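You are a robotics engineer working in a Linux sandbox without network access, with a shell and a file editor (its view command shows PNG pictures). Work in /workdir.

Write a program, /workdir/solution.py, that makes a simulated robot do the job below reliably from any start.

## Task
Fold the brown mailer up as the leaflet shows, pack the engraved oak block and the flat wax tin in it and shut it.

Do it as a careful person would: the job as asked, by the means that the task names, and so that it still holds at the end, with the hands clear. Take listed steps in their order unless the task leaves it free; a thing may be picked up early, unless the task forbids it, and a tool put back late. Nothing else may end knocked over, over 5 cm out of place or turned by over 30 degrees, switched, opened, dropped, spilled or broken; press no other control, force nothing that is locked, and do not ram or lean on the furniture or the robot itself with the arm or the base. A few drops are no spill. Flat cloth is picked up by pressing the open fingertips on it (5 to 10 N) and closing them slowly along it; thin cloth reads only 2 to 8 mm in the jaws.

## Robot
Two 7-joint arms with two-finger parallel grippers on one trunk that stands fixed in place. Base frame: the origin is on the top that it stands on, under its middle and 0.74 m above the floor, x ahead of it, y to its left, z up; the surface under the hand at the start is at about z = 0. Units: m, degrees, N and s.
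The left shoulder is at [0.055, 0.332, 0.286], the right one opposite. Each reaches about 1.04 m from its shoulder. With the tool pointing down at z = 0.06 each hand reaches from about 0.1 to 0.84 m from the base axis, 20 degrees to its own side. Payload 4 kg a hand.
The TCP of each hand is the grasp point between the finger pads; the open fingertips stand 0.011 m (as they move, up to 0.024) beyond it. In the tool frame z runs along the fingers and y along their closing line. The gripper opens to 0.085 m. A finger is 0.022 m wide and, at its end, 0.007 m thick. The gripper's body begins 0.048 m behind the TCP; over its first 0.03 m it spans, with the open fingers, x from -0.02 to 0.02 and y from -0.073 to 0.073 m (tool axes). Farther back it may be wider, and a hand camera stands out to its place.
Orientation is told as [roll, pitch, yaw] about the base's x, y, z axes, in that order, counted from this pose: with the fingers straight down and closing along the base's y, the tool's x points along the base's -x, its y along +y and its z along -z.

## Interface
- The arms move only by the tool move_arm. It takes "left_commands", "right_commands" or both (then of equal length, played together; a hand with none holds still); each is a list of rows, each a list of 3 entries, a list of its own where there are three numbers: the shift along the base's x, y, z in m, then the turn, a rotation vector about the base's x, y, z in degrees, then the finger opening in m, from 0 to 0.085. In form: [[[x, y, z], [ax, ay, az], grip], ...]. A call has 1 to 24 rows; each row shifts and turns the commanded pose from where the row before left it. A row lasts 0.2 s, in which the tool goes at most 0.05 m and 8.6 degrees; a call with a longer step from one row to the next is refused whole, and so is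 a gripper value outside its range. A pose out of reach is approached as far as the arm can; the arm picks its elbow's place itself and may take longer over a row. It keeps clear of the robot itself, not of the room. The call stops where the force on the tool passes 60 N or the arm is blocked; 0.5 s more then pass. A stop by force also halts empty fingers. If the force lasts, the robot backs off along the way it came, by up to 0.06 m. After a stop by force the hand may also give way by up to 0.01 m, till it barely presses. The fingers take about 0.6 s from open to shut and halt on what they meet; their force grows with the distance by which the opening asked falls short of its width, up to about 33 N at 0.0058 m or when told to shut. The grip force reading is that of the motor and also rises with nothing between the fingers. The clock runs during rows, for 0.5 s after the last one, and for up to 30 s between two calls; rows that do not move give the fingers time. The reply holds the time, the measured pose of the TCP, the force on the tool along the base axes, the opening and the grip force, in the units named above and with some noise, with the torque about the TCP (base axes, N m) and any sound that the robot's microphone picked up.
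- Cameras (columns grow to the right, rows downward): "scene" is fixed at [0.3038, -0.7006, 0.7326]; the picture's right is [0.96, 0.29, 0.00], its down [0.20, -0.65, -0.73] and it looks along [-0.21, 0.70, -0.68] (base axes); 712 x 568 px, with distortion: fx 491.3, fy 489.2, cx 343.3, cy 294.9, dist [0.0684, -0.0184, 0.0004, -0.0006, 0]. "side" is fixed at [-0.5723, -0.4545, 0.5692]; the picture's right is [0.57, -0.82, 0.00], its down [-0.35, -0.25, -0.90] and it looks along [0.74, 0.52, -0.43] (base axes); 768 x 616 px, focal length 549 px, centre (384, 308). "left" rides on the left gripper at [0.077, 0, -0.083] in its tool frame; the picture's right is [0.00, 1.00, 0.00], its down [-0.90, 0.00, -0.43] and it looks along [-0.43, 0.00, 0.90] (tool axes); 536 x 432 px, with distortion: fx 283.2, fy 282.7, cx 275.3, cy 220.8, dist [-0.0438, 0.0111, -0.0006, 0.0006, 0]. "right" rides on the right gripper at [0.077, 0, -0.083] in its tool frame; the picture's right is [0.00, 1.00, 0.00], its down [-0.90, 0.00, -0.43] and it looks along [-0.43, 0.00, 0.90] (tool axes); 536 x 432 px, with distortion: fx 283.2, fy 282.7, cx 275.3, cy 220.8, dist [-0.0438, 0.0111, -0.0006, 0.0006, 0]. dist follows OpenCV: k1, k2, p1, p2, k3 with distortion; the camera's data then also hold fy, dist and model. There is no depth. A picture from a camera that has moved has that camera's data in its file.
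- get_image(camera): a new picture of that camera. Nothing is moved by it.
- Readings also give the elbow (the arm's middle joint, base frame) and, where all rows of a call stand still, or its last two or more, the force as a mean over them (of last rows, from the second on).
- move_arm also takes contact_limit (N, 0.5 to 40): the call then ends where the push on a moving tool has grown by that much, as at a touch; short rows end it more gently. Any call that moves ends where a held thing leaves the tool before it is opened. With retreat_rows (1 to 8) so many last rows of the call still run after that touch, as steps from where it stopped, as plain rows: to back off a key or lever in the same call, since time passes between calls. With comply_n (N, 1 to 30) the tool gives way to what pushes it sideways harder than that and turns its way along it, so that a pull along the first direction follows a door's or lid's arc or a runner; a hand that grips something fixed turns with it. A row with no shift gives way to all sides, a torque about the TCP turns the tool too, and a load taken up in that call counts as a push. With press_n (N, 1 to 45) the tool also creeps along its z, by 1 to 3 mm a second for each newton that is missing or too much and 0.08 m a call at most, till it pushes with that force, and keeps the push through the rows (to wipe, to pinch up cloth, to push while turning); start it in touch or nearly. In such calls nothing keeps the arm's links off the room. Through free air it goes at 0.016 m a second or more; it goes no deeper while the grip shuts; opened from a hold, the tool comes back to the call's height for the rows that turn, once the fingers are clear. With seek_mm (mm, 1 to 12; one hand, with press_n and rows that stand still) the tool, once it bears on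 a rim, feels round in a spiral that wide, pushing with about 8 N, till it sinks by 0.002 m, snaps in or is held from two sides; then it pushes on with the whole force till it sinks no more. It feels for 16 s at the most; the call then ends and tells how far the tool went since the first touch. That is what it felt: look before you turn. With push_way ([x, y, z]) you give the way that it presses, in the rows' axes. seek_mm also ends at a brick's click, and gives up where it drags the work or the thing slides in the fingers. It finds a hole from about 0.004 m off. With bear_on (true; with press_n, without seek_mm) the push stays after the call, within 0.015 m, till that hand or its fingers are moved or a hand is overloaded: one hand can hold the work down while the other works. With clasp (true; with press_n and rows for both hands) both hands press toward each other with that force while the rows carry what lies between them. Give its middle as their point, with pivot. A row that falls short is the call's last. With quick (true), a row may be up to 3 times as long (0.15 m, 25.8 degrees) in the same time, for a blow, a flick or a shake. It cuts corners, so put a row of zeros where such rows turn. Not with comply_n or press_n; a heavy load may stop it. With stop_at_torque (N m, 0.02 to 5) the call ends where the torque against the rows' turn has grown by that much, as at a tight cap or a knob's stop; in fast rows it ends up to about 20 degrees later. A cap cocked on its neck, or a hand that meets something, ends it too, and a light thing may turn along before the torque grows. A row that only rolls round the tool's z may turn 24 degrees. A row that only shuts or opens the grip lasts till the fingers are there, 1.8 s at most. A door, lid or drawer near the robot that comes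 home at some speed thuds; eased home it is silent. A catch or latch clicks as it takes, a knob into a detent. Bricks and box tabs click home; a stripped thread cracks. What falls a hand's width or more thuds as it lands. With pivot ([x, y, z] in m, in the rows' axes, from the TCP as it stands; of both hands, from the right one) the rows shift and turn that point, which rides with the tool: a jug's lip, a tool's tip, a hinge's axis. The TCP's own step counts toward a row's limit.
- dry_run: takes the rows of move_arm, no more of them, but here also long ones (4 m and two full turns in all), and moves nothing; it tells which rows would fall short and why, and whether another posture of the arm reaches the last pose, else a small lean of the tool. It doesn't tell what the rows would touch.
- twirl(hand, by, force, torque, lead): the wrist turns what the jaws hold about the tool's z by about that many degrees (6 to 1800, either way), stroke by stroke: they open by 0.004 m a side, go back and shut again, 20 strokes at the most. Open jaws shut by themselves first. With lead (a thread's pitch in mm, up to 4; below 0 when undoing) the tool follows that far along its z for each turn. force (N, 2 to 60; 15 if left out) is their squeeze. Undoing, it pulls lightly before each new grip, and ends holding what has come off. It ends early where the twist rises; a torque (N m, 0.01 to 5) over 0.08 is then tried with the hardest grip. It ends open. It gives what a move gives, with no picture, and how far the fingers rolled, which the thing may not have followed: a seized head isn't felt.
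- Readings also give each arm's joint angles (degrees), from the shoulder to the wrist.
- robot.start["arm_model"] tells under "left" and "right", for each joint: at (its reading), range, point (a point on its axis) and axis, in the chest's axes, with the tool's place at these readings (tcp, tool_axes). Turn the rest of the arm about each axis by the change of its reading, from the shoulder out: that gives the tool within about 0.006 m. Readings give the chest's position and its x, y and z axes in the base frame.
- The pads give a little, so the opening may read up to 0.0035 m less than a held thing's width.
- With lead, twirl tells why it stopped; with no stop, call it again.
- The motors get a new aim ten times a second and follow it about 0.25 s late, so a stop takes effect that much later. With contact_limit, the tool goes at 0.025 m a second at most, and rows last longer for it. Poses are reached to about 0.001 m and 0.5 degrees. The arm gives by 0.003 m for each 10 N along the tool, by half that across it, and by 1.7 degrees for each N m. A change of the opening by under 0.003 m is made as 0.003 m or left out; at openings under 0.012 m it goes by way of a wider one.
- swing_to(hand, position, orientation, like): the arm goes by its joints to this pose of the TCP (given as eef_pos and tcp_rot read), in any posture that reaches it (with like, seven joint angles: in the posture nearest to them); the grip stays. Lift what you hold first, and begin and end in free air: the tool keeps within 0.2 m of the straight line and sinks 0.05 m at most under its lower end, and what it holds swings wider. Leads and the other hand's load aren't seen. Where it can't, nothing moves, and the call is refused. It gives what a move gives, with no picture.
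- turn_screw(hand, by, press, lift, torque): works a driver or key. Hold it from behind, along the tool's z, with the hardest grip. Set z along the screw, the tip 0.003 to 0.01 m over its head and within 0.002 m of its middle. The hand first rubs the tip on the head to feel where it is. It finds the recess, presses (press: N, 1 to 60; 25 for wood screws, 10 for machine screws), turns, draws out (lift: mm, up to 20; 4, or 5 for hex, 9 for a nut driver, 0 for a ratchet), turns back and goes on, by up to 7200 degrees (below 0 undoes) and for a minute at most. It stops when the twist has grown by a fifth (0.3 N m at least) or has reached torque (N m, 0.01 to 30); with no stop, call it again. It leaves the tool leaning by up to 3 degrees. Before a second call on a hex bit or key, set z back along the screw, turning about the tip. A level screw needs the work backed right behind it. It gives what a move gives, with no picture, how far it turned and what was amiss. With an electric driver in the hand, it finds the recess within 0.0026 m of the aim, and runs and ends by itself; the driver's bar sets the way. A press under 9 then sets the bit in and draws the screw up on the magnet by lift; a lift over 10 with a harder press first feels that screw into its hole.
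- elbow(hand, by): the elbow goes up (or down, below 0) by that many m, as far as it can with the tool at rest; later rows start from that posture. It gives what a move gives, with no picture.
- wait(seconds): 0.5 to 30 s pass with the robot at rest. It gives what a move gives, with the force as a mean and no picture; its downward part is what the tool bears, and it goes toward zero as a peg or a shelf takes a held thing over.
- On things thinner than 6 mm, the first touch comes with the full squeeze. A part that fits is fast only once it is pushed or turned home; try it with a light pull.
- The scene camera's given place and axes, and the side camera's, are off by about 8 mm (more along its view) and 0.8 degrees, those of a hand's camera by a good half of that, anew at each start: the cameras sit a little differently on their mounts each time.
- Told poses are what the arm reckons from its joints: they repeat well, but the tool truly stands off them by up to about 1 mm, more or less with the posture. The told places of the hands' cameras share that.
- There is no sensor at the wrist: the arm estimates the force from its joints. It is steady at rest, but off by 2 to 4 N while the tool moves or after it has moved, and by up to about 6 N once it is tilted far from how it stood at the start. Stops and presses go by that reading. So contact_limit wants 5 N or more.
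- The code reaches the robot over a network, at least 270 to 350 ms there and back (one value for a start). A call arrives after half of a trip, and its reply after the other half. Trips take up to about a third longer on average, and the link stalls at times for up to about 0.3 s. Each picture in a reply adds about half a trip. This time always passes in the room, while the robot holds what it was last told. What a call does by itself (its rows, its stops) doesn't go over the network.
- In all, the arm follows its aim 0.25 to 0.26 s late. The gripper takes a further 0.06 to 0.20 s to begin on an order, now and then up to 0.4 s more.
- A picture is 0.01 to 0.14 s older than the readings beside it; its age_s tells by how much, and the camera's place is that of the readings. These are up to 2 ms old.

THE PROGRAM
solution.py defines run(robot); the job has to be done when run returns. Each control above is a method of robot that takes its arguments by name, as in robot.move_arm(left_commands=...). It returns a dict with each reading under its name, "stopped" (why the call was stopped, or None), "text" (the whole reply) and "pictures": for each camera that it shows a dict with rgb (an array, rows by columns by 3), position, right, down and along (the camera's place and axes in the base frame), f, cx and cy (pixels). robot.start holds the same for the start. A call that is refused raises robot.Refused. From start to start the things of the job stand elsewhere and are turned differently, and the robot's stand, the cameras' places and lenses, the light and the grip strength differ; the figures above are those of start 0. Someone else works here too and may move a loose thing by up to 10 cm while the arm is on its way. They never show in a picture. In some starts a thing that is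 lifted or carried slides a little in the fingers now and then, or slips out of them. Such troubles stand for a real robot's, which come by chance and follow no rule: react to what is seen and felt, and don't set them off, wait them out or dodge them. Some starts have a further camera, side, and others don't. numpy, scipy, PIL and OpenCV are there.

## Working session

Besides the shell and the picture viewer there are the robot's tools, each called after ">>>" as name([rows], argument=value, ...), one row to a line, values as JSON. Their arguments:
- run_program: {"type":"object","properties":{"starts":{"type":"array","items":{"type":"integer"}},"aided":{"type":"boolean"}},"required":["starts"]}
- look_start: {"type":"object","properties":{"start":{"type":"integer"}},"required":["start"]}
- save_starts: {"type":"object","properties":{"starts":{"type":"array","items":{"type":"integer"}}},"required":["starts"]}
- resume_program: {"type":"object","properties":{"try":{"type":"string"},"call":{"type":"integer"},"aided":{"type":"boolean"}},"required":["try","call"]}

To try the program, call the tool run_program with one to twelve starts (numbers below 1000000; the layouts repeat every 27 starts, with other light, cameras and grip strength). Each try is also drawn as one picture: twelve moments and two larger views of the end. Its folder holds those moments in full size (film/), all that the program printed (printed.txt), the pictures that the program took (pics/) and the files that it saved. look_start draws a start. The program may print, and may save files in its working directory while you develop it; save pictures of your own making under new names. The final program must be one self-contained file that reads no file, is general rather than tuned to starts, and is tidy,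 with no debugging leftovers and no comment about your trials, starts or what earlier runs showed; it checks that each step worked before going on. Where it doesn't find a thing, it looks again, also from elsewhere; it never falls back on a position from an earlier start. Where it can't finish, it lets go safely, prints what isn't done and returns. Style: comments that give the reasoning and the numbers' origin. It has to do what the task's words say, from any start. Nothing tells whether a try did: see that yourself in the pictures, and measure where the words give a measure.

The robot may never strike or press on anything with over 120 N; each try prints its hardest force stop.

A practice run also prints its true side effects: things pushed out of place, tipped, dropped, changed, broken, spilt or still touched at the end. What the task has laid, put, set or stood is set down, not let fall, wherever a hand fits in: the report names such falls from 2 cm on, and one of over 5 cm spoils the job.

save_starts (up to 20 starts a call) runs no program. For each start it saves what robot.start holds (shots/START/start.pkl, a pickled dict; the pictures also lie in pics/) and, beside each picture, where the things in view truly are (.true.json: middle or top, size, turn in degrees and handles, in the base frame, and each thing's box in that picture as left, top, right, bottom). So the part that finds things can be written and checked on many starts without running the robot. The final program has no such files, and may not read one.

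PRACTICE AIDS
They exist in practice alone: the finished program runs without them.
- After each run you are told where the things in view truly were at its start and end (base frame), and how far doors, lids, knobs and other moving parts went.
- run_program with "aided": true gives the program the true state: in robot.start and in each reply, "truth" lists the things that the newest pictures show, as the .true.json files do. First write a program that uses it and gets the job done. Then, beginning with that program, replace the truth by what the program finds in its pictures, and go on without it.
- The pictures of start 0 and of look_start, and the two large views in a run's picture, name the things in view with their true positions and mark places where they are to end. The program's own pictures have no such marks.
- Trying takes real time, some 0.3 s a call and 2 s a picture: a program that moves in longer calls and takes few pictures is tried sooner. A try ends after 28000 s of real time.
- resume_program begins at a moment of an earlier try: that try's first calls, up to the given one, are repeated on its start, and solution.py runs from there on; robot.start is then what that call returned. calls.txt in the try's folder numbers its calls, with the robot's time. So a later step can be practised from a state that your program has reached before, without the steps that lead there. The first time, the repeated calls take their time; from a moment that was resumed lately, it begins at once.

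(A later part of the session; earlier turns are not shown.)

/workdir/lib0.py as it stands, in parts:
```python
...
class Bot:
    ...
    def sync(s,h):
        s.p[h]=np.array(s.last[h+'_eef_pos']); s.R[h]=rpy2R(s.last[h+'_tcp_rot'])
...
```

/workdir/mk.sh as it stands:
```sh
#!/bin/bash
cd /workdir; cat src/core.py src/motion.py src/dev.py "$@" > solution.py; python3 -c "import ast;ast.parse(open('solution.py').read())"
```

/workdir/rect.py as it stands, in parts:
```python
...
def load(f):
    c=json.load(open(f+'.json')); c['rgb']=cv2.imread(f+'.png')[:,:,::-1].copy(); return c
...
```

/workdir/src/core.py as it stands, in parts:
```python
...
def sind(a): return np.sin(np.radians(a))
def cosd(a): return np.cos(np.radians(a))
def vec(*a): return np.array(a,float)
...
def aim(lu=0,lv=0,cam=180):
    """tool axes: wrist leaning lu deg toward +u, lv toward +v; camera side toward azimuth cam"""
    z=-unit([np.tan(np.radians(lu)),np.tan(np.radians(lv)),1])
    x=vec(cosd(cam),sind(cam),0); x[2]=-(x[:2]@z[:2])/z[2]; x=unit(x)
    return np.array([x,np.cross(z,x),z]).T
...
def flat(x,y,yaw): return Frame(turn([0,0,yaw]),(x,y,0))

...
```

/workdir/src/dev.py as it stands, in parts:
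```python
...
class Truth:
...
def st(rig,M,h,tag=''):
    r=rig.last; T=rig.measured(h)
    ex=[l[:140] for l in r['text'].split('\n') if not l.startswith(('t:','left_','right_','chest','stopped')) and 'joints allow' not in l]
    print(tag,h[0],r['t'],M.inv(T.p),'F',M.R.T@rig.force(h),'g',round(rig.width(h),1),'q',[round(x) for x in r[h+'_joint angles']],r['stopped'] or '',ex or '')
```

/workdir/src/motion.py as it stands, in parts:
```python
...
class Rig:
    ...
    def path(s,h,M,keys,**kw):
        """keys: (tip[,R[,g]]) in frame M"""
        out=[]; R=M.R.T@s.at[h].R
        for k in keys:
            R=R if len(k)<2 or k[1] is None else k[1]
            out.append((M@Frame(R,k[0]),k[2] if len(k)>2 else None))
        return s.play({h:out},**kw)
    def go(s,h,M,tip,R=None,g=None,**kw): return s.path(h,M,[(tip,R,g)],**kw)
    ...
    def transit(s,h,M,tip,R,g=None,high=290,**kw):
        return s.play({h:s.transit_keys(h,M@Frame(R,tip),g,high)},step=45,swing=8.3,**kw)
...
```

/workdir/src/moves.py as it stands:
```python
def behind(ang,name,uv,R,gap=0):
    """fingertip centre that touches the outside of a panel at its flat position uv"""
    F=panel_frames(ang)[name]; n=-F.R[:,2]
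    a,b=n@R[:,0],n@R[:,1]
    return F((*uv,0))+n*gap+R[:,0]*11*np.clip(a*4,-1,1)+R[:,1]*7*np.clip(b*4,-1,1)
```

```bash
cd /workdir; cat model.py; cat t1.py; cat chain.py
```

```text
import sys; sys.path.insert(0,'/workdir/src')
from core import *
import pickle, functools
np.set_printoptions(suppress=True,precision=1,linewidth=160)
def prims(g):
    h=g/2; zt=tip_len(g); a=38.9-45.8*g/85; D=(30.6+31.7*cosd(a),-83.5+31.7*sind(a))
    boxes={'pad':((-11,h,zt-38),(11,h+7,zt)),'fol':((-11,h+2,zt-44),(11,h+12,zt-9)),
           'base':((-30,0,-104),(30,42,-68)),'cam':((30,0,-116),(100,25,-83)),'sbox':((-57,0,-126),(-30,20,-86)),'mod':((30,0,-165),(83,45,-141))}
    caps={'kn':((h+6,zt-45),(h+24,zt-51),6,14),'coup':((h+24,zt-51),D,7,11),'drv':((30.6,-83.5),D,8,11),'spr':((13.2,-77.5),(h+6,zt-44),6,19.5)}
    cyl={'body':(38,-138,-104),'wrist':(46,-355,-138)}
    return boxes,caps,cyl
def _ext(*d):
    d=np.stack(d,-1); return np.linalg.norm(np.maximum(d,0),axis=-1)+np.minimum(d.max(-1),0)
def sdf_parts(q,g):
    x,y,z=q[:,0],np.abs(q[:,1]),q[:,2]; B,C,Y=prims(g); out={}
    for n,(lo,hi) in B.items():
        out[n]=_ext(np.maximum(lo[0]-x,x-hi[0]),np.maximum(lo[1]-y,y-hi[1]) if lo[1]>0 else y-hi[1],np.maximum(lo[2]-z,z-hi[2]))
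    for n,(a,b,r,w) in C.items():
        a=np.array(a);d=np.array(b)-a; t=np.clip(((y-a[0])*d[0]+(z-a[1])*d[1])/(d@d),0,1)
        out[n]=_ext(np.hypot(y-a[0]-t*d[0],z-a[1]-t*d[1])-r,np.abs(x)-w)
    for n,(r,z0,z1) in Y.items(): out[n]=_ext(np.hypot(x,y)-r,np.maximum(z0-z,z-z1))
    return out
@functools.lru_cache(None)
def hand_pts(g):
    G=np.stack(np.meshgrid(np.arange(-60,102,5.),np.arange(-75,76,5.),np.arange(-360,30,5.),indexing='ij'),-1).reshape(-1,3)
    f=lambda q:np.min(list(sdf_parts(q,g).values()),0)
    d=f(G); k=np.abs(d)<2.6; G=G[k]; d=d[k]
    n=np.stack([f(G+e*.01)-d for e in np.eye(3)],-1)/.01
    G=G-n*d[:,None]
    return G[(G[:,2]>-110)|(np.arange(len(G))%3==0)]
@functools.lru_cache(None)
def panel_pts(n,step=4):
    poly=np.array(PANELS[n][3],np.float32); out=[]
    for a,b in zip(poly,np.roll(poly,-1,0)):
        k=max(1,int(np.linalg.norm(b-a)/2)); out+=list(a+(b-a)*np.arange(k)[:,None]/k)
    lo,hi=poly.min(0),poly.max(0)
    for u in np.arange(lo[0],hi[0],step):
        for v in np.arange(lo[1],hi[1],step):
            if cv2.pointPolygonTest(poly,(float(u),float(v)),False)>0: out.append((u,v))
    out=np.array(out,float); return np.c_[out,np.full(len(out),1.5)]
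def tcp_frame(tip,R,g): return Frame(R,np.asarray(tip,float)-R[:,2]*24)
def vs_panels(T,g,ang,M=Frame()):
    res=[]
    for n,F in panel_frames(ang).items():
        d=sdf_parts(T.inv(M(F(panel_pts(n)))),g)
        res+=[(v.min()-1.5,k,n) for k,v in d.items()]
    return sorted(res)
def env_d(P,leaf=True):
    x,y,z=P.T; out={}
    out['mastbase']=_ext(np.hypot(x,y)-52,z-48)
    out['plate']=_ext(np.abs(x+20)-90,np.abs(y)-28,np.abs(z-102)-14)
    out['pole']=np.hypot(x+np.maximum(z-110,0)*.176,y)-21
    out['armbase']=_ext(np.hypot(x-60,np.abs(y)-330)-48,z-335)
    if leaf:
        out['leaflet']=_ext((310+np.maximum(y+270,0)*.1+.5*z-x)*.894,y-0,z-268)
        out['wall']=530-x
    return out
def vs_env(T,g,leaf=True):
    P=T(hand_pts(round(g))); d=env_d(P,leaf); r=[(v.min(),'hand',k) for k,v in d.items()]
    r.append((P[hand_pts(round(g))[:,2]<-18,2].min(),'hand','table'))
    return sorted(r)
def vs_hand(T1,g1,T2,g2):
    d=sdf_parts(T1.inv(T2(hand_pts(round(g2)))),g1); return sorted((v.min(),k,'other') for k,v in d.items())
S0=pickle.load(open('/workdir/shots/0/start.pkl','rb'))
class Arm:
    def __init__(s,h,start=S0):
        m=start['arm_model'][h]; s.q0=np.array(m['at']); s.rng=np.array(m['range']); c=np.array(start['chest position'])
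        s.pt=(np.array(m['point'])+c)*1000; s.ax=np.array([unit(a) for a in m['axis']]); s.T0=Frame(Rotation.from_matrix(np.array(m['tool_axes']).T).as_matrix(),(np.array(m['tcp'])+c)*1000)
        s.q=np.array(start[h+'_joint angles'],float); s.h=h
    def fk(s,q):
        F=Frame(); pts=[];axs=[]
        for i in range(7):
            pts.append(F(s.pt[i])); axs.append(F.R@s.ax[i])
            R=turn(s.ax[i]*(q[i]-s.q0[i])); F=F@Frame(R,s.pt[i]-R@s.pt[i])
        return F@s.T0,np.array(pts),np.array(axs)
    def ik(s,T,q=None,it=12,k=.15):
        q=(s.q if q is None else q).copy()
        for i in range(it):
            F,p,a=s.fk(q); e=np.r_[T.p-F.p,np.radians(turn_of(T.R@F.R.T))*200]
            J=np.r_[np.cross(a,F.p-p).T,a.T*200]; free=np.ones(7)
            for _ in range(3):
                Jf=J*free; Ji=Jf.T@np.linalg.inv(Jf@Jf.T+25*np.eye(6))
                w=np.zeros(7); w[2]=-k*np.radians(q[2])*(i<it-3)
                dq=np.degrees(Ji@e+(np.eye(7)-Ji@Jf)@(w*free))
                dq*=min(1,15/max(abs(dq).max(),1e-9))
                bad=(q+dq<s.rng[:,0])|(q+dq>s.rng[:,1])
                if not bad.any(): break
                free[bad]=0
            q=np.clip(q+dq,s.rng[:,0],s.rng[:,1])
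        F,p,a=s.fk(q)
        return q,np.linalg.norm(T.p-F.p),np.linalg.norm(turn_of(T.R@F.R.T))
    def seed(s,T):
        """analytic-ish elbow-up seed"""
        W=T.p-310*T.R[:,2]; az=np.degrees(np.arctan2(W[1]-s.pt[0,1],W[0]-s.pt[0,0])); sg=s.ax[0,2]
        best=None
        for j5 in(0,60,-60):
            for j6 in(40,-30):
                q=vec(az*sg,25,0,125,j5,j6,0)
                F=s.fk(q)[0]; a=s.fk(q)[2][6]
                q[6]=np.clip(np.degrees(np.arctan2(np.cross(F.R[:,0],T.R[:,0])@a,F.R[:,0]@T.R[:,0])),-170,170)
                q,e,r=s.ik(T,q,30); c=e*10+r*30+abs(q[2])+abs(q[4])*.3
                if best is None or c<best[0]: best=(c,q)
        s.q=best[1]; return s.q
SH={'left':vec(60,330,286),'right':vec(60,-330,286)}
def check(keys,M,h,other=None,leaf=True,lim=12,ik=True,tag=''):
    """keys: list of (tip,R,g,angles) in the mailer frame"""
    arm=Arm(h); print('==',tag,h)
    for i,(tip,R,g,ang) in enumerate(keys):
        T=M@tcp_frame(tip,R,g); r=vs_panels(T,g,ang,M)+vs_env(T,g,leaf)
        if other: r+=vs_hand(T,g,M@tcp_frame(*other[:3]),other[2])[:1]
        seen=set();txt=[]
        for d,a,b in sorted(r):
            k=(a in('pad','fol'),b)
            if d<(lim if b!='other' else 40) and k not in seen: seen.add(k); txt.append(f'{a}/{b} {d:.0f}')
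        W=T.p-310*T.R[:,2]; s=''
        if ik:
            if i==0: arm.seed(T)
            else:
                for t in np.arange(1,5)/4: arm.q,e,re=arm.ik(Frame(turn(turn_of(T.R@Tp.R.T)*t)@Tp.R,Tp.p+(T.p-Tp.p)*t),it=6)
            arm.q,e,re=arm.ik(T,it=5); s=' '.join(f'{x:.0f}' for x in arm.q)+(f' ERR {e:.0f} {re:.0f}' if e>1 or re>1 else '')
        Tp=T
        print(np.round(tip).astype(int),f'W{np.linalg.norm(W-SH[h]):.0f}',s,'|',', '.join(txt))
def draw(M,ang,hands,out='v/a.png',views=((-150,25),(-90,0),(180,0),(180,89)),k=1.0,c=None):
    ims=[]; c=M.p+vec(0,0,120) if c is None else c
    for az,el in views:
        a=-vec(cosd(az)*cosd(el),sind(az)*cosd(el),sind(el)); r=unit(np.cross(a,[0,0,1])); d=np.cross(a,r)
        im=np.full((520,620,3),255,np.uint8); pr=lambda P:np.c_[(P-c)@r*k+310,(P-c)@d*k+260].astype(np.int32)
        for n,F in panel_frames(ang).items():
            P=np.array(PANELS[n][3],float); cv2.polylines(im,[pr(M(F(np.c_[P,np.full(len(P),1.5)])))],True,(30,90,160),1,cv2.LINE_AA)
        for (tip,R,g,*_),col in zip(hands,((200,60,0),(0,140,0),(0,0,200),(120,0,120))):
            for x,y in pr((M@tcp_frame(tip,R,g))(hand_pts(round(g)))): cv2.circle(im,(int(x),int(y)),0,col)
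        ims.append(im)
    cv2.imwrite(out,np.vstack([np.hstack(ims[:2]),np.hstack(ims[2:])]) if len(ims)==4 else np.hstack(ims))
if __name__=='__main__':
    for s in (1,5,9):
        st=pickle.load(open(f'shots/{s}/start.pkl','rb'))
        for h in SH:
            T=Arm(h).fk(st[h+'_joint angles'])[0]; print(T.p,np.array(st[h+'_eef_pos'])*1000,T.R[:,0])
    draw(flat(220,0,0),dict(front=90,back=90,fearL=90,bearL=45,outerR=45),[((-61,-60,3),aim(0,0,-90),3),((0,120,60),aim(0,0,180),85)])
from model import *
exec(open('src/moves.py').read())
# front wall, start 0
M=flat(201,155,-9)
H=((-5,-20,3),aim(25,12,0),0)
print(vs_env(M@tcp_frame(*H),0)[:3]); check([(*H,{})],M,'left')
def arc(a):
    if a<=90: return (-61.4-11-67*cosd(a)-1.5*sind(a),-20,max(1,1.5+67*sind(a)-14))
    return (-61.4-11-53*cosd(a)-1.5*sind(a),-20,1.5+53*sind(a)-1.5*cosd(a))
check([(arc(a),aim(0,0,180),0,{'front':a}) for a in(0,30,60,90,110,130)],M,'right',H)
# back wall
M=flat(165,135,22)
H=((-25,0,3),aim(-8,0,180),0)
check([(*H,{'front':90})],M,'right')
K=[]
for b,l,t in((0,0,0),(10,8,8),(25,18,12),(40,24,12)):
    A=dict(front=90,back=b,lid=l,tuck=t); K.append((panel_frames(A)['tuck']((311,0,0))+vec(11,0,-8*(b>0)),aim(0,0,180),0,A))
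for b,l,t,u,lean in((55,22,5,270,10),(70,20,3,200,25),(85,12,3,150,35),(100,5,3,120,35),(115,-10,3,117,35),(129,-28,3,117,35)):
    A=dict(front=90,back=b,lid=l,tuck=t); R=aim(lean,0,180); K.append((behind(A,'tuck' if u>248 else 'lid' if u>128 else 'back',(u,0),R),R,0,A))
check(K,M,'left',H)
for k in K[-3:]: print(vs_panels(M@tcp_frame(*H),0,k[3],M)[:3])
draw(M,K[-1][3],[H,K[-1]])
import numpy as np
from scipy.optimize import fsolve
np.set_printoptions(suppress=True,precision=1,linewidth=160)
def el(t): return np.sign(t)*np.interp(abs(t),[0,20,45,90,180],[0,20,30,42,80])
def solve(L,k,w,a0,gam,x0):
    def f(x):
        th=np.r_[a0,x[1:]]; ph=np.radians(np.cumsum(th)); d=np.c_[np.cos(ph),np.sin(ph)]*L[:,None]; P=np.r_[[[0,0]],np.cumsum(d,0)]
        F=x[0]*np.array([-np.cos(np.radians(gam)),np.sin(np.radians(gam))]); out=[]
        for i in range(len(L)):
            r=P[-1]-P[i]; m=r[0]*F[1]-r[1]*F[0]-sum(w[j]*(P[j]+d[j]/2-P[i])[0] for j in range(i,len(L)))
            out.append(m-k[i]*el(th[i]))
        f.P=P; return out
    x=fsolve(f,x0); f(x); return x,f.P[-1]
for name,L,k,w in (('lid',[67.1,119.5,63],[4.5,4.1,4.],[.09,.14,.05]),('side',[67,6.8,66.5],[2.8,2.7,2.7],[.037,.004,.034])):
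    L=np.array(L)
    for gam in (35,10):
        x=np.r_[1,2,1.]; print(name,gam)
        for a in (2,5,10,15,20,30,40,50,60):
            x,P=solve(L,k,w,a,gam,x); print('  ',a,x,P,round(np.hypot(*P),1),round(np.degrees(np.arctan2(P[1],P[0])),1))
```

View /workdir/start0/pics/000_scene.png

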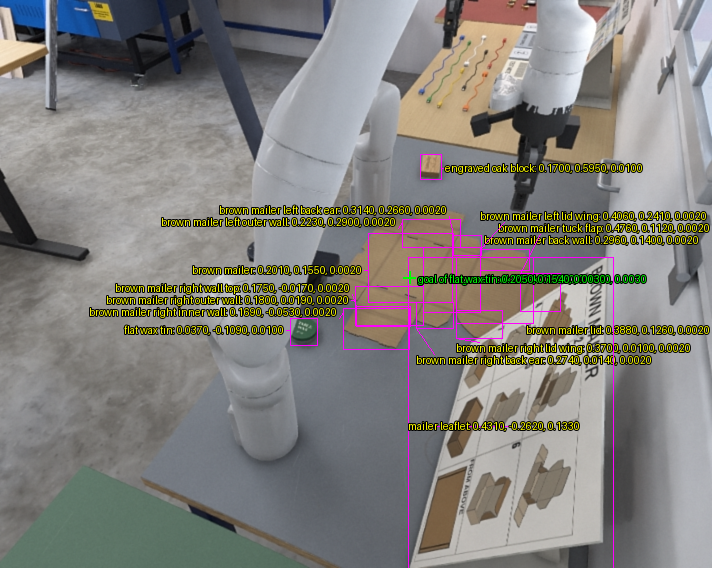

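```bash
cd /workdir; python3 -c "
import json
d=json.load(open('shots/0/pics/000_scene.true.json'))
print(json.dumps(d)[:5000])"; ls v | head -80
```

```text
{"time_s": 0.0, "things": [{"name": "brown mailer", "centre": [0.201, 0.155, 0.002], "size": [0.206, 0.123, 0.003], "yaw": -99.0, "tilt": 0, "foot_top_z": [0.0, 0.003], "box": [368, 233, 452, 302]}, {"name": "engraved oak block", "centre": [0.17, 0.595, 0.01], "size": [0.1, 0.052, 0.019], "yaw": 96.0, "tilt": 0, "foot_top_z": [0.0, 0.019], "box": [420, 154, 441, 179]}, {"name": "brown mailer inside", "top": [0.205, 0.154, 0.003], "size": [0.162, 0.096], "yaw": -99.0}, {"name": "flat wax tin", "centre": [0.037, -0.109, 0.01], "size": [0.055, 0.055, 0.02], "yaw": -10.0, "tilt": 0, "foot_top_z": [0.0, 0.02], "box": [290, 318, 317, 345]}, {"name": "brown mailer right lid wing", "centre": [0.37, 0.01, 0.002], "handles": [[0.379, -0.017, 0.002]], "moves": "turns", "axis": [-0.99, 0.15, 0.0], "pivot": [0.372, 0.035, 0.002], "now": 0.0, "shut_open": [90.0, 0.0], "box": [456, 310, 502, 338]}, {"name": "brown mailer lid", "centre": [0.388, 0.126, 0.002], "moves": "turns", "axis": [-0.15, -0.99, 0.0], "pivot": [0.328, 0.135, 0.002], "now": -0.0, "shut_open": [90.0, 0.0], "box": [456, 257, 533, 323]}, {"name": "brown mailer right back ear", "centre": [0.274, 0.014, 0.002], "handles": [[0.267, -0.007, 0.002]], "moves": "turns", "axis": [-0.99, 0.15, 0.0], "pivot": [0.281, 0.041, 0.002], "now": 0.0, "shut_open": [90.0, 0.0], "box": [416, 302, 453, 328]}, {"name": "brown mailer back wall", "centre": [0.296, 0.14, 0.002], "moves": "turns", "axis": [-0.15, -0.99, 0.0], "pivot": [0.262, 0.145, 0.002], "now": -0.0, "shut_open": [90.0, 0.0], "box": [423, 247, 480, 312]}, {"name": "brown mailer tuck flap", "centre": [0.476, 0.112, 0.002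], "handles": [[0.498, 0.108, 0.002]], "moves": "turns", "axis": [-0.15, -0.99, 0.0], "pivot": [0.447, 0.116, 0.002], "now": -0.0, "shut_open": [90.0, 0.0], "box": [520, 273, 560, 311]}, {"name": "brown mailer left lid wing", "centre": [0.406, 0.241, 0.002], "handles": [[0.422, 0.264, 0.002]], "moves": "turns", "axis": [0.99, -0.15, 0.0], "pivot": [0.4, 0.217, 0.002], "now": 0.0, "shut_open": [90.0, 0.0], "box": [480, 249, 529, 270]}, {"name": "brown mailer right outer wall", "centre": [0.18, 0.019, 0.002], "moves": "turns", "axis": [-0.99, 0.15, 0.0], "pivot": [0.186, 0.053, 0.002], "now": 0.0, "shut_open": [90.0, 0.0], "box": [355, 286, 423, 325]}, {"name": "brown mailer right wall top", "centre": [0.175, -0.017, 0.002], "moves": "turns", "axis": [-0.99, 0.15, 0.0], "pivot": [0.175, -0.014, 0.002], "now": 0.0, "shut_open": [90.0, 0.0], "box": [356, 306, 410, 326]}, {"name": "brown mailer left back ear", "centre": [0.314, 0.266, 0.002], "handles": [[0.313, 0.288, 0.002]], "moves": "turns", "axis": [0.99, -0.15, 0.0], "pivot": [0.311, 0.239, 0.002], "now": 0.0, "shut_open": [90.0, 0.0], "box": [453, 235, 481, 255]}, {"name": "brown mailer right inner wall", "centre": [0.169, -0.053, 0.002], "handles": [[0.165, -0.078, 0.002]], "moves": "turns", "axis": [-0.99, 0.15, 0.0], "pivot": [0.174, -0.02, 0.002], "now": 0.0, "shut_open": [90.0, 0.0], "box": [343, 308, 409, 349]}, {"name": "mailer leaflet", "centre": [0.431, -0.262, 0.133], "size": [0.42, 0.193, 0.265], "yaw": -95.0, "tilt": 0, "foot_top_z": [0.0, 0.265], "box": [408, 257, 613, 596]}, {"name": "brown mailer left outer wall", "centre": [0.223, 0.29, 0.002], "moves": "turns", "axis": [0.99, -0.15, 0.0], "pivot": [0.217, 0.257, 0.002], "now": 0.0, "shut_open": [90.0, 0.0], "box": [402, 219, 460, 247]}]}
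a.png
b.png
```

```bash
cd /workdir; for r in 018 019 020 021; do echo == $r; cut -c1-220 runs/${r}_start0/printed.txt; done
```

```text
== 018
 r 17.8 [-132.1  -20.8   31.2] F [-12.5   0.8  -0.7] g 0.0 q [85, 42, -5, 97, 3, 41, 80]  
TRUE 30 (array([201.8, 154.4]), -9, 'z', 0.002, 'tilt', 0) front=28
 r 20.1 [-118.   -20.7   50.2] F [-12.1  -1.6   5.1] g 0.0 q [84, 40, -5, 97, 4, 44, 82]  
TRUE 50 (array([201.8, 154.4]), -9, 'z', 0.002, 'tilt', 0) front=48
 r 22.3 [-106.1  -20.5   58.8] F [-14.2  -6.5  14.1] g 0.0 q [82, 39, -5, 97, 4, 45, 83]  
TRUE 70 (array([202. , 154.4]), -9, 'z', 0.002, 'tilt', 0) front=61
TRUE 130 (array([202. , 154.4]), -9, 'z', 0.002, 'tilt', 0) front=132
TRUE free (array([202. , 154.4]), -9, 'z', 0.002, 'tilt', 0) front=76
 r 45.7 [-60.9 -55.6   8.3] F [ 0.4 -0.3  0.1] g 2.9 q [90, 41, 14, 107, -17, 34, 17]  
TRUE pinched (array([202.6, 154. ]), -9, 'z', 0.002, 'tilt', 0) front=90
 r 48.9 [-61.3 -55.2   8.9] F [ 1.4 -1.2 -2.1] g 2.9 q [83, 37, 4, 116, -6, 27, 40]  
TRUE moved (array([160. , 134.8]), 24, 'z', 0.002, 'tilt', 0) front=90
 r 61.6 [-24.7  -1.1   4. ] F [-3.1 -8.5 20.2] g 0.0 q [80, 41, -7, 108, 24, 30, 98]  
TRUE held (array([160. , 134.4]), 24, 'z', 0.002, 'tilt', 0) front=76
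 l 72.7 [330.4   1.3  14.1] F [-0.9 -1.7 -1.1] g 0.0 q [-15, 42, -34, 113, 40, 36, 111]  
TRUE  (array([160. , 134.8]), 24, 'z', 0.002, 'tilt', 0) front=76
== 019
 l 74.1 [328.5   0.2   0. ] F [-0.3 -2.9  0.8] g 0.0 q [-13, 44, -32, 114, 41, 34, 109]  
 l 75.7 [320.4   0.3   0.1] F [ 0.9 -2.7  0.6] g 0.0 q [-13, 43, -32, 115, 42, 33, 108]  
TRUE push (array([160., 135.]), 24, 'z', 0.002, 'tilt', 0) front=76
 l 78.4 [316.4   0.6  42.6] F [ 5.  -0.7 -1. ] g 0.0 q [-16, 38, -37, 115, 37, 39, 111]  
TRUE 10 (array([160., 135.]), 24, 'z', 0.002, 'tilt', 0) back=5 front=76 lid=6 tuck=1
 l 80.7 [284.3   0.1 121.4] F [ 6.4 -1.2  0.9] g 0.0 q [-21, 28, -46, 114, 27, 48, 116]  
TRUE 30 (array([160., 135.]), 24, 'z', 0.002, 'tilt', 0) back=12 front=76 lid=22 tuck=6
 l 83.1 [206.1   0.1 189.2] F [ 1.5 -1.6 -0.7] g 0.0 q [-27, 13, -56, 117, 14, 56, 119]  
TRUE 55 (array([160. , 135.2]), 24, 'z', 0.002, 'tilt', 0) front=76 lid=7
 l 85.7 [119.7  -0.2 157.1] F [-1.  -1.6 -1.9] g 0.0 q [-26, 37, -55, 112, 4, 68, 126]  
TRUE  (array([160. , 135.2]), 24, 'z', 0.002, 'tilt', 0) front=76 lid=7
 l 88.6 [63.1 -0.2 50.9] F [-0.2 -1.  -1.1] g 0.0 q [-19, 52, -47, 122, 9, 48, 124]  
TRUE  (array([160. , 135.2]), 24, 'z', 0.002, 'tilt', 0) front=76 lid=7
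 l 91.1 [35.8  0.5 36.5] F [-1.5 -2.7 -1. ] g 0.0 q [-13, 48, -46, 129, 11, 36, 118]  
 r 91.1 [-24.4   0.4   4.2] F [-2.1 -7.4 19.6] g 0.0 q [80, 41, -7, 108, 24, 30, 98]  
TRUE end (array([160. , 135.8]), 24, 'z', 0.002, 'tilt', 0) front=76 lid=7
TRUE free (array([160. , 135.8]), 24, 'z', 0.002, 'tilt', 0) front=76 lid=7
== 020
 l 102.3 [281.8  -0.5 105.9] F [ 1.1 -2.5  1.2] g 0.0 q [-18, 28, -41, 116, 26, 45, 118]  
TRUE 30 (array([160. , 135.8]), 24, 'z', 0.002, 'tilt', 0) back=9 front=76 lid=28 tuck=4
 l 104.8 [206.8   0.4 176. ] F [ 1.8 -2.2 -0.3] g 0.0 q [-22, 14, -50, 118, 13, 53, 121]  
TRUE 55 (array([160. , 135.8]), 24, 'z', 0.002, 'tilt', 0) back=20 front=76 lid=46 tuck=5
 l 107.5 [119.8  -0.1 151.1] F [-0.2 -1.6 -1.1] g 0.0 q [-24, 36, -50, 112, 2, 67, 129]  
TRUE  (array([160. , 135.8]), 24, 'z', 0.002, 'tilt', 0) back=17 front=76 lid=79 tuck=3
 l 110.4 [68.6 -0.3 56.2] F [ 7.6  0.7 15.6] g 0.0 q [-18, 50, -44, 121, 6, 50, 128]  
TRUE  (array([160. , 135.8]), 24, 'z', 0.002, 'tilt', 0) back=1 front=76 lid=138 tuck=-23 wingL=-4 wingR=-4
 l 112.9 [34.4 -0.1 47.1] F [-0.9 -2.5 35.4] g 0.0 q [-13, 46, -44, 129, 6, 38, 123]  
 r 112.9 [-24.6  -0.1   4.3] F [-1.4 -7.1 18.7] g 0.0 q [81, 41, -7, 108, 24, 29, 97]  
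TRUE end (array([160. , 135.8]), 24, 'z', 0.002, 'tilt', 0) back=39 front=76 lid=147 tuck=-85 wingL=-29 wingR=-29
TRUE free (array([160., 136.]), 24, 'z', 0.002, 'tilt', 0) back=21 front=76 lid=136 tuck=-39 wingL=-12 wingR=-12
== 021
 l 75.9 [320.    0.9  11. ] F [ 5.7 -0.6 -0.4] g 0.0 q [-13, 42, -33, 116, 41, 34, 108]  
TRUE 10 (array([160., 135.]), 24, 'z', 0.002, 'tilt', 0) back=1 front=76 lid=2
 l 79.0 [301.3   0.2  48. ] F [11.1 -1.   2.2] g 0.0 q [-15, 36, -37, 117, 37, 37, 109]  
TRUE 50 (array([147.2, 131.8]), 23, 'z', 0.002, 'tilt', 0) back=2 front=75 lid=10 tuck=7
TRUE free (array([147.2, 131.8]), 23, 'z', 0.002, 'tilt', 0) front=75
 l 86.9 [283.    0.5 103.5] F [-0.2 -1.7 -1.1] g 0.0 q [-20, 30, -45, 116, 29, 46, 114]  
TRUE 30 (array([147.6, 132. ]), 23, 'z', 0.002, 'tilt', 0) front=75
 l 89.5 [191.5   0.7 187.4] F [ 0.3 -1.7 -0.7] g 0.0 q [-27, 12, -57, 119, 13, 55, 119]  
TRUE 60 (array([147.8, 132. ]), 23, 'z', 0.002, 'tilt', 0) front=75
 l 92.3 [ 79.    0.8 212. ] F [ 0.8  0.2 -1.5] g 0.0 q [-27, -8, -61, 124, -8, 60, 126]  ['left hand out of reach, approached as far as the arm can: row 6 (row 6: the arm would meet the other arm; short by 0.006 m and 0.
TRUE 97 (array([147.8, 132. ]), 23, 'z', 0.002, 'tilt', 0) front=75
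TRUE free (array([147.8, 132. ]), 23, 'z', 0.002, 'tilt', 0) front=75
```

```bash
cd /workdir; cat > e2.py <<'E'
def run(robot):
    r=Rig(robot); T=Truth(r); M=flat(160,134.7,24); h='left'
    r.sync(h); r.transit(h,M,(332,0,15),aim(0,0,0),high=40)
    r.go(h,M,(328,0,-.7),step=6); st(r,M,h)
    def key(a,rad,lean,under):
        R=aim(lean,0,0); c=vec(61.4+rad*cosd(a),0,1.5+rad*sind(a))
        return (c+R[:,0]*11+R[:,2]*under,R)
    tab=[(0,246.5,0,2.3),(5,246.3,0,3),(10,246,4,3),(15,245.3,10,3),(20,244.5,16,3),(25,243.5,23,4),(30,242.5,30,8),(35,242,30,16),(40,241,30,24),(47,240,28,27),(55,240,25,27),(65,240,20,27),(75,240,20,27),(85,239,20,27),(95,238,20,27),(102,237,20,27)]
    K=[key(*x) for x in tab]
    for i,j in((0,5),(5,7),(7,10),(10,13),(13,16)):
        r.path(h,M,K[i:j],step=22); st(r,M,h); T(str(tab[j-1][0]),h)
    robot.wait(seconds=3); T('held','scene')
    r.path(h,M,K[14:9:-1]+[((330,0,150),aim(20,0,0))],step=30); robot.wait(seconds=1); T('free','scene')
E
./mk.sh src/moves.py e2.py
```

```text
(no output)
```

>>> resume_program(try="018_start0", call=36, aided=true)

```text
start 0: the program ran to its end; ended at 105 s after 18 calls; force stops 0; side effects: sample mailer is still touched; picture: runs/022_start0/film.png
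truly, at the start (base frame, m): brown mailer middle [0.201, 0.155, 0.002], turned -99.0 degrees; engraved oak block middle [0.17, 0.595, 0.01], turned 96.0 degrees; brown mailer inside top [0.205, 0.154, 0.003], turned -99.0 degrees; flat wax tin middle [0.037, -0.109, 0.01], turned -10.0 degrees; brown mailer right lid wing middle [0.37, 0.01, 0.002], turned to 0.0 degrees (shut 90.0, open 0.0); brown mailer lid middle [0.388, 0.126, 0.002], turned to -0.0 degrees (shut 90.0, open 0.0); brown mailer right back ear middle [0.274, 0.014, 0.002], turned to 0.0 degrees (shut 90.0, open 0.0); brown mailer back wall middle [0.296, 0.14, 0.002], turned to -0.0 degrees (shut 90.0, open 0.0); brown mailer tuck flap middle [0.476, 0.112, 0.002], turned to -0.0 degrees (shut 90.0, open 0.0); brown mailer left lid wing middle [0.406, 0.241, 0.002], turned to 0.0 degrees (shut 90.0, open 0.0); brown mailer right outer wall middle [0.18, 0.019, 0.002], turned to 0.0 degrees (shut 90.0, open 0.0); brown mailer right wall top middle [0.175, -0.017, 0.002], turned to 0.0 degrees (shut 90.0, open 0.0); brown mailer left back ear middle [0.314, 0.266, 0.002], turned to 0.0 degrees (shut 90.0, open 0.0); brown mailer right inner wall middle [0.169, -0.053, 0.002], turned to 0.0 degrees (shut 90.0, open 0.0); mailer leaflet middle [0.431, -0.262, 0.133], turned -95.0 degrees; brown mailer left outer wall middle [0.223, 0.29, 0.002], turned to 0.0 degrees (shut 90.0, open 0.0)
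truly, at the end (base frame, m): brown mailer middle [0.16, 0.135, 0.002], turned -66.0 degrees; engraved oak block middle [0.17, 0.595, 0.01], turned 96.0 degrees; brown mailer inside top [0.164, 0.137, 0.003], turned -66.0 degrees; flat wax tin middle [0.037, -0.109, 0.01], turned -10.0 degrees; brown mailer front wall middle [0.097, 0.107, 0.034], turned to 75.8 degrees (shut 90.0, open 0.0); brown mailer back wall middle [0.247, 0.174, 0.002], turned to 0.0 degrees (shut 90.0, open 0.0); brown mailer right front ear middle [0.149, -0.009, 0.033], turned to 0.0 degrees (shut 90.0, open 0.0); brown mailer left front ear middle [0.045, 0.223, 0.033], turned to 0.0 degrees (shut 90.0, open 0.0); brown mailer right outer wall middle [0.216, 0.01, 0.002], turned to 0.1 degrees (shut 90.0, open 0.0); brown mailer left outer wall middle [0.105, 0.26, 0.002], turned to 0.1 degrees (shut 90.0, open 0.0); brown mailer right wall top middle [0.231, -0.024, 0.002], turned to -0.0 degrees (shut 90.0, open 0.0); brown mailer right back ear middle [0.298, 0.057, 0.002], turned to 0.1 degrees (shut 90.0, open 0.0); brown mailer left wall top middle [0.09, 0.294, 0.002], turned to 0.0 degrees (shut 90.0, open 0.0); brown mailer left back ear middle [0.194, 0.29, 0.002], turned to 0.2 degrees (shut 90.0, open 0.0); brown mailer tuck flap middle [0.414, 0.248, 0.002], turned to 0.3 degrees (shut 90.0, open 0.0); brown mailer right inner wall middle [0.246, -0.057, 0.002], turned to -0.0 degrees (shut 90.0, open 0.0)
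truly, parts that move: brown mailer right lid wing turns from 90 (shut) to 0 (open) degrees: 0 at the start, 0 to 0 on the way, 0 at the end; brown mailer lid turns from 90 (shut) to 0 (open) degrees: -0 at the start, -0 to -0 on the way, -0 at the end; brown mailer right back ear turns from 90 (shut) to 0 (open) degrees: 0 at the start, 0 to 0.1 on the way, 0.1 at the end; brown mailer back wall turns from 90 (shut) to 0 (open) degrees: -0 at the start, -0 to -0 on the way, 0 at the end; brown mailer tuck flap turns from 90 (shut) to 0 (open) degrees: -0 at the start, -0 to 0.4 on the way, 0.3 at the end; brown mailer left lid wing turns from 90 (shut) to 0 (open) degrees: 0 at the start, 0 to 0 on the way, 0 at the end; brown mailer right outer wall turns from 90 (shut) to 0 (open) degrees: 0 at the start, 0 to 0.1 on the way, 0.1 at the end; brown mailer right wall top turns from 90 (shut) to 0 (open) degrees: 0 at the start, 0 to 0 on the way, -0 at the end
 l 81.2 [328.5   0.8   0.1] F [ 0.5 -2.1  1.7] g 0.0 q [15, 39, 10, 115, -13, 28, -20]  
 l 83.1 [301.2   0.3  79.6] F [ 0.6 -2.3 -1.8] g 0.0 q [10, 35, 8, 102, -14, 58, -17]  
TRUE 20 (array([160. , 135.2]), 24, 'z', 0.002, 'tilt', 0) front=76
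 l 85.3 [272.4   1.9 113.6] F [ 0.3 -2.5 -0.7] g 0.0 q [6, 39, 6, 93, -16, 77, -16] stopped in row 2 (left hand): the arm was blocked (hand on something outside); the commanded pose is now the measured one ['the left wrist leant on something, up to 68 N', 'hardest press of base, trunk or arm so far: 67 N', 'stops so far: 1']
TRUE 30 (array([160. , 135.2]), 24, 'z', 0.002, 'tilt', 0) front=76
 l 87.6 [222.3  -0.5 147.7] F [-0.6 -1.7 -2. ] g 0.0 q [9, 30, 6, 101, -16, 75, -20]  ['the left wrist leant on something, up to 6 N', 'hardest press of base, trunk or arm so far: 67 N', 'stops so far: 1']
TRUE 47 (array([160. , 135.2]), 24, 'z', 0.002, 'tilt', 0) front=76
 l 90.4 [124.   -0.2 203.8] F [ 0.5 -2.3 -1.5] g 0.0 q [20, 10, 3, 115, -14, 71, -34]  ['hardest press of base, trunk or arm so far: 67 N', 'stops so far: 1']
TRUE 75 (array([160. , 135.2]), 24, 'z', 0.002, 'tilt', 0) front=76
 l 93.1 [ 12.7   0.5 204.4] F [ 0.9 -1.5 -1.1] g 0.0 q [29, 1, -5, 126, -18, 65, -48]  ['hardest press of base, trunk or arm so far: 67 N', 'stops so far: 1']
TRUE 102 (array([160. , 135.2]), 24, 'z', 0.002, 'tilt', 0) front=76
TRUE held (array([160. , 135.2]), 24, 'z', 0.002, 'tilt', 0) front=76
TRUE free (array([160. , 135.2]), 24, 'z', 0.002, 'tilt', 0) front=76
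```

```bash
cd /workdir; cat > e2.py <<'E'
def run(robot):
    r=Rig(robot); T=Truth(r); M=flat(160,134.7,24); h='left'
    r.sync(h); r.transit(h,M,(332,0,15),aim(0,0,0),high=40)
    r.go(h,M,(328,0,-1),step=6); 
    def key(a,rad,under,lean=0):
        R=aim(lean,0,0); c=vec(61.4+rad*cosd(a),0,1.5+rad*sind(a))
        return (c+R[:,0]*11+R[:,2]*under,R)
    r.path(h,M,[key(0,245,2.5)],step=5); st(r,M,h); T('0',h)
    K=[key(*x) for x in [(1,245,2.5),(2,245,2.5),(5,244.8,2.7),(10,244,3),(15,242.8,3),(20,241,3),(24,239.5,3),(28,238,3)]]
    r.path(h,M,K[:4],step=12); st(r,M,h); T('10',h)
    r.path(h,M,K[4:],step=12); st(r,M,h); robot.wait(seconds=2); T('28',h)
    r.path(h,M,[key(20,245,3),key(12,252,3),key(6,262,3),key(0,262,0)],step=20); st(r,M,h); T('free',h)
    tab=[(6,246,22),(10,245,22),(20,244,22),(30,243,22),(40,242,22),(50,240,22),(60,238,22),(70,237,22,5),(80,236,22,10),(90,235,22,15),(100,234,22,20)]
    K=[key(*x) for x in tab]
    for i,j in((0,4),(4,7),(7,9),(9,11)):
        r.path(h,M,K[i:j],step=22); st(r,M,h); T(str(tab[j-1][0]),h)
    robot.wait(seconds=3); T('held','scene')
    r.path(h,M,K[9:4:-1]+[((300,0,150),aim(0,0,0))],step=30); robot.wait(seconds=1); T('free','scene')
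E
./mk.sh src/moves.py e2.py
```

```text
(no output)
```

>>> resume_program(try="018_start0", call=36, aided=true)

```text
start 0: the program ran to its end; ended at 116 s after 25 calls; force stops 0; side effects: sample mailer is still touched; picture: runs/023_start0/film.png
truly, at the start (base frame, m): brown mailer middle [0.201, 0.155, 0.002], turned -99.0 degrees; engraved oak block middle [0.17, 0.595, 0.01], turned 96.0 degrees; brown mailer inside top [0.205, 0.154, 0.003], turned -99.0 degrees; flat wax tin middle [0.037, -0.109, 0.01], turned -10.0 degrees; brown mailer right lid wing middle [0.37, 0.01, 0.002], turned to 0.0 degrees (shut 90.0, open 0.0); brown mailer lid middle [0.388, 0.126, 0.002], turned to -0.0 degrees (shut 90.0, open 0.0); brown mailer right back ear middle [0.274, 0.014, 0.002], turned to 0.0 degrees (shut 90.0, open 0.0); brown mailer back wall middle [0.296, 0.14, 0.002], turned to -0.0 degrees (shut 90.0, open 0.0); brown mailer tuck flap middle [0.476, 0.112, 0.002], turned to -0.0 degrees (shut 90.0, open 0.0); brown mailer left lid wing middle [0.406, 0.241, 0.002], turned to 0.0 degrees (shut 90.0, open 0.0); brown mailer right outer wall middle [0.18, 0.019, 0.002], turned to 0.0 degrees (shut 90.0, open 0.0); brown mailer right wall top middle [0.175, -0.017, 0.002], turned to 0.0 degrees (shut 90.0, open 0.0); brown mailer left back ear middle [0.314, 0.266, 0.002], turned to 0.0 degrees (shut 90.0, open 0.0); brown mailer right inner wall middle [0.169, -0.053, 0.002], turned to 0.0 degrees (shut 90.0, open 0.0); mailer leaflet middle [0.431, -0.262, 0.133], turned -95.0 degrees; brown mailer left outer wall middle [0.223, 0.29, 0.002], turned to 0.0 degrees (shut 90.0, open 0.0)
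truly, at the end (base frame, m): brown mailer middle [0.16, 0.136, 0.002], turned -66.0 degrees; engraved oak block middle [0.17, 0.595, 0.01], turned 96.0 degrees; brown mailer inside top [0.164, 0.137, 0.003], turned -66.0 degrees; flat wax tin middle [0.037, -0.109, 0.01], turned -10.0 degrees; brown mailer front wall middle [0.096, 0.108, 0.034], turned to 75.8 degrees (shut 90.0, open 0.0); brown mailer tuck flap middle [0.342, 0.217, 0.162], turned to 1.4 degrees (shut 90.0, open 0.0); brown mailer back wall middle [0.243, 0.173, 0.019], turned to 30.8 degrees (shut 90.0, open 0.0); brown mailer right front ear middle [0.148, -0.009, 0.033], turned to 0.0 degrees (shut 90.0, open 0.0); brown mailer left front ear middle [0.045, 0.224, 0.033], turned to 0.0 degrees (shut 90.0, open 0.0); brown mailer right outer wall middle [0.216, 0.011, 0.002], turned to 0.1 degrees (shut 90.0, open 0.0); brown mailer left outer wall middle [0.104, 0.261, 0.002], turned to 0.1 degrees (shut 90.0, open 0.0); brown mailer right back ear middle [0.293, 0.056, 0.018], turned to 0.1 degrees (shut 90.0, open 0.0); brown mailer lid middle [0.298, 0.197, 0.086], turned to 26.4 degrees (shut 90.0, open 0.0); brown mailer left back ear middle [0.19, 0.289, 0.018], turned to 0.2 degrees (shut 90.0, open 0.0); brown mailer right wall top middle [0.231, -0.023, 0.002], turned to -0.0 degrees (shut 90.0, open 0.0); brown mailer left wall top middle [0.089, 0.295, 0.002], turned to -0.0 degrees (shut 90.0, open 0.0)
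truly, parts that move: brown mailer right lid wing turns from 90 (shut) to 0 (open) degrees: 0 at the start, 0 to 0.1 on the way, 0.1 at the end; brown mailer lid turns from 90 (shut) to 0 (open) degrees: -0 at the start, -0 to 51.7 on the way, 26.4 at the end; brown mailer right back ear turns from 90 (shut) to 0 (open) degrees: 0 at the start, 0 to 0.1 on the way, 0.1 at the end; brown mailer back wall turns from 90 (shut) to 0 (open) degrees: -0 at the start, -0 to 64.7 on the way, 30.8 at the end; brown mailer tuck flap turns from 90 (shut) to 0 (open) degrees: -0 at the start, -0 to 7 on the way, 1.4 at the end; brown mailer left lid wing turns from 90 (shut) to 0 (open) degrees: 0 at the start, 0 to 0.1 on the way, 0.1 at the end; brown mailer right outer wall turns from 90 (shut) to 0 (open) degrees: 0 at the start, 0 to 0.1 on the way, 0.1 at the end; brown mailer right wall top turns from 90 (shut) to 0 (open) degrees: 0 at the start, 0 to 0 on the way, -0 at the end
 l 82.7 [320.3   0.3  -0.1] F [ 4.7 -1.   2.4] g 0.0 q [16, 38, 9, 116, -13, 26, -20]  
TRUE 0 (array([160. , 135.2]), 24, 'z', 0.002, 'tilt', 0) front=76
 l 85.3 [316.7   0.6  41.4] F [ 5.9 -1.8  0.1] g 0.0 q [18, 32, 12, 116, -12, 32, -22]  
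TRUE 10 (array([160. , 135.2]), 24, 'z', 0.002, 'tilt', 0) back=5 front=76 lid=6 tuck=1
 l 88.4 [287.3   0.7 112.2] F [8.4 0.3 2.2] g 0.0 q [23, 22, 14, 116, -8, 42, -28]  
TRUE 28 (array([160. , 135.2]), 24, 'z', 0.002, 'tilt', 0) back=7 front=76 lid=26 tuck=7
 l 94.5 [335.4   1.2   1.5] F [ 0.9 -1.1  0.6] g 0.0 q [14, 39, 9, 114, -13, 28, -19]  
TRUE free (array([160. , 135.2]), 24, 'z', 0.002, 'tilt', 0) front=76 lid=8
 l 97.3 [284.6   0.5 101.8] F [ 2.8 -0.7 -0.1] g 0.0 q [23, 23, 14, 117, -8, 41, -27]  
TRUE 30 (array([160. , 135.2]), 24, 'z', 0.002, 'tilt', 0) back=10 front=76 lid=25 tuck=4
 l 99.9 [192.6   0.4 186. ] F [ 2.7 -1.1 -0.2] g 0.0 q [34, 6, 12, 120, -2, 54, -44]  
TRUE 60 (array([160. , 135.6]), 24, 'z', 0.002, 'tilt', 0) back=27 front=76 lid=42 tuck=4
 l 102.1 [110.5   0.5 210.6] F [ 0.9 -3.1  0. ] g 0.0 q [35, 2, 10, 120, -9, 64, -45]  
TRUE 80 (array([160. , 135.8]), 24, 'z', 0.002, 'tilt', 0) back=43 front=76 lid=50 tuck=4
 l 104.4 [ 24.2   0.1 207.5] F [-0.3 -1.2  0.2] g 0.0 q [37, 1, 6, 125, -18, 66, -46]  
TRUE 100 (array([160. , 135.8]), 24, 'z', 0.002, 'tilt', 0) back=65 front=76 lid=52 tuck=4
TRUE held (array([160. , 135.8]), 24, 'z', 0.002, 'tilt', 0) back=65 front=76 lid=52 tuck=4
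TRUE free (array([160. , 135.8]), 24, 'z', 0.002, 'tilt', 0) back=31 front=76 lid=26 tuck=1
```

```bash
cd /workdir; tail -4 runs/023_start0/calls.txt | cut -c1-150; cat > e2.py <<'E'
def run(robot):
    r=Rig(robot); T=Truth(r); M=flat(160,135.8,24); h='left'
    r.sync(h); R=aim(35,0,0)
    r.path(h,M,[((275,0,60),aim(10,0,0)),((235,0,20),aim(22,0,0)),((200,0,12),R)],step=25); st(r,M,h); T('in','scene')
    r.path(h,M,[((180,0,12),),((150,0,26),),((120,0,36),)],step=12); st(r,M,h); T('in','scene')
    K=[(behind({'back':a},'back',(61.4+52,0),R),) for a in range(55,136,10)]
    r.path(h,M,K[:4],step=12); st(r,M,h); T('85','scene')
    r.path(h,M,K[4:],step=12); st(r,M,h); st(r,M,'right'); robot.wait(seconds=4); T('135','scene')
    r.path(h,M,K[-2:3:-1]+[((120,0,45),),((170,0,45),)],step=15); robot.wait(seconds=1); T('free','scene')
E
./mk.sh src/moves.py e2.py
```

```text
58 109.2 s get_image
59 112.9 s move_arm
60 114.8 s wait
61 115.3 s get_image
```

>>> resume_program(try="023_start0", call=60, aided=true)

```text
start 0: the program ran to its end; ended at 137 s after 12 calls; force stops 0; side effects: sample mailer is still touched; picture: runs/024_start0/film.png
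truly, at the start (base frame, m): brown mailer middle [0.201, 0.155, 0.002], turned -99.0 degrees; engraved oak block middle [0.17, 0.595, 0.01], turned 96.0 degrees; brown mailer inside top [0.205, 0.154, 0.003], turned -99.0 degrees; flat wax tin middle [0.037, -0.109, 0.01], turned -10.0 degrees; brown mailer right lid wing middle [0.37, 0.01, 0.002], turned to 0.0 degrees (shut 90.0, open 0.0); brown mailer lid middle [0.388, 0.126, 0.002], turned to -0.0 degrees (shut 90.0, open 0.0); brown mailer right back ear middle [0.274, 0.014, 0.002], turned to 0.0 degrees (shut 90.0, open 0.0); brown mailer back wall middle [0.296, 0.14, 0.002], turned to -0.0 degrees (shut 90.0, open 0.0); brown mailer tuck flap middle [0.476, 0.112, 0.002], turned to -0.0 degrees (shut 90.0, open 0.0); brown mailer left lid wing middle [0.406, 0.241, 0.002], turned to 0.0 degrees (shut 90.0, open 0.0); brown mailer right outer wall middle [0.18, 0.019, 0.002], turned to 0.0 degrees (shut 90.0, open 0.0); brown mailer right wall top middle [0.175, -0.017, 0.002], turned to 0.0 degrees (shut 90.0, open 0.0); brown mailer left back ear middle [0.314, 0.266, 0.002], turned to 0.0 degrees (shut 90.0, open 0.0); brown mailer right inner wall middle [0.169, -0.053, 0.002], turned to 0.0 degrees (shut 90.0, open 0.0); mailer leaflet middle [0.431, -0.262, 0.133], turned -95.0 degrees; brown mailer left outer wall middle [0.223, 0.29, 0.002], turned to 0.0 degrees (shut 90.0, open 0.0)
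truly, at the end (base frame, m): brown mailer middle [0.159, 0.136, 0.002], turned -66.0 degrees; engraved oak block middle [0.17, 0.595, 0.01], turned 96.0 degrees; brown mailer inside top [0.163, 0.138, 0.003], turned -66.0 degrees; flat wax tin middle [0.037, -0.109, 0.01], turned -10.0 degrees; brown mailer front wall middle [0.096, 0.108, 0.034], turned to 75.8 degrees (shut 90.0, open 0.0); brown mailer lid middle [0.265, 0.183, 0.116], turned to -8.0 degrees (shut 90.0, open 0.0); brown mailer back wall middle [0.227, 0.166, 0.033], turned to 68.4 degrees (shut 90.0, open 0.0); brown mailer tuck flap middle [0.306, 0.201, 0.194], turned to -1.3 degrees (shut 90.0, open 0.0); brown mailer right front ear middle [0.147, -0.009, 0.033], turned to 0.0 degrees (shut 90.0, open 0.0); brown mailer left front ear middle [0.044, 0.224, 0.033], turned to 0.0 degrees (shut 90.0, open 0.0); brown mailer right outer wall middle [0.215, 0.011, 0.002], turned to 0.1 degrees (shut 90.0, open 0.0); brown mailer left outer wall middle [0.104, 0.261, 0.002], turned to 0.1 degrees (shut 90.0, open 0.0); brown mailer left lid wing middle [0.218, 0.29, 0.117], turned to 0.1 degrees (shut 90.0, open 0.0); brown mailer right lid wing middle [0.313, 0.076, 0.117], turned to 0.1 degrees (shut 90.0, open 0.0); brown mailer right back ear middle [0.278, 0.049, 0.031], turned to 0.1 degrees (shut 90.0, open 0.0); brown mailer left back ear middle [0.175, 0.282, 0.031], turned to 0.2 degrees (shut 90.0, open 0.0)
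truly, parts that move: brown mailer right lid wing turns from 90 (shut) to 0 (open) degrees: 0 at the start, 0 to 0.1 on the way, 0.1 at the end; brown mailer lid turns from 90 (shut) to 0 (open) degrees: -0 at the start, -33.7 to 51.7 on the way, -8 at the end; brown mailer right back ear turns from 90 (shut) to 0 (open) degrees: 0 at the start, 0 to 0.1 on the way, 0.1 at the end; brown mailer back wall turns from 90 (shut) to 0 (open) degrees: -0 at the start, -0 to 129 on the way, 68.4 at the end; brown mailer tuck flap turns from 90 (shut) to 0 (open) degrees: -0 at the start, -1.3 to 7 on the way, -1.3 at the end; brown mailer left lid wing turns from 90 (shut) to 0 (open) degrees: 0 at the start, 0 to 0.1 on the way, 0.1 at the end; brown mailer right outer wall turns from 90 (shut) to 0 (open) degrees: 0 at the start, 0 to 0.1 on the way, 0.1 at the end; brown mailer right wall top turns from 90 (shut) to 0 (open) degrees: 0 at the start, 0 to 0 on the way, -0 at the end
 l 117.6 [200.1  -0.4  12.5] F [-0.8 -1.6 -1.9] g 0.0 q [8, 48, 5, 104, -22, 61, -11]  
TRUE in (array([160. , 135.8]), 24, 'z', 0.002, 'tilt', 0) back=31 front=76 lid=26 tuck=1
 l 120.6 [120.2  -0.6  35.7] F [ 0.2 -2.3 -1.4] g 0.0 q [12, 41, 3, 118, -25, 54, -12]  
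TRUE in (array([160., 136.]), 24, 'z', 0.002, 'tilt', 0) back=44 front=76 lid=32 tuck=1
 l 123.1 [78.  -0.7 46.5] F [ 3.3 -3.  -1.9] g 0.0 q [14, 38, 1, 124, -28, 50, -14]  
TRUE 85 (array([160., 136.]), 24, 'z', 0.002, 'tilt', 0) back=83 front=76 lid=26 tuck=1
 l 125.7 [39.  -0.9 36.5] F [13.2 -0.3  2.4] g 0.0 q [18, 38, -1, 130, -33, 44, -12]  
 r 125.7 [-25.1   0.1   4.3] F [-2.8 -6.5 19.5] g 0.0 q [81, 41, -7, 108, 24, 29, 97]  
TRUE 135 (array([159.4, 135.8]), 24, 'z', 0.002, 'tilt', 0) back=129 front=76 lid=-34 tuck=-1
TRUE free (array([159.4, 135.8]), 24, 'z', 0.002, 'tilt', 0) back=68 front=76 lid=-8 tuck=-1
```

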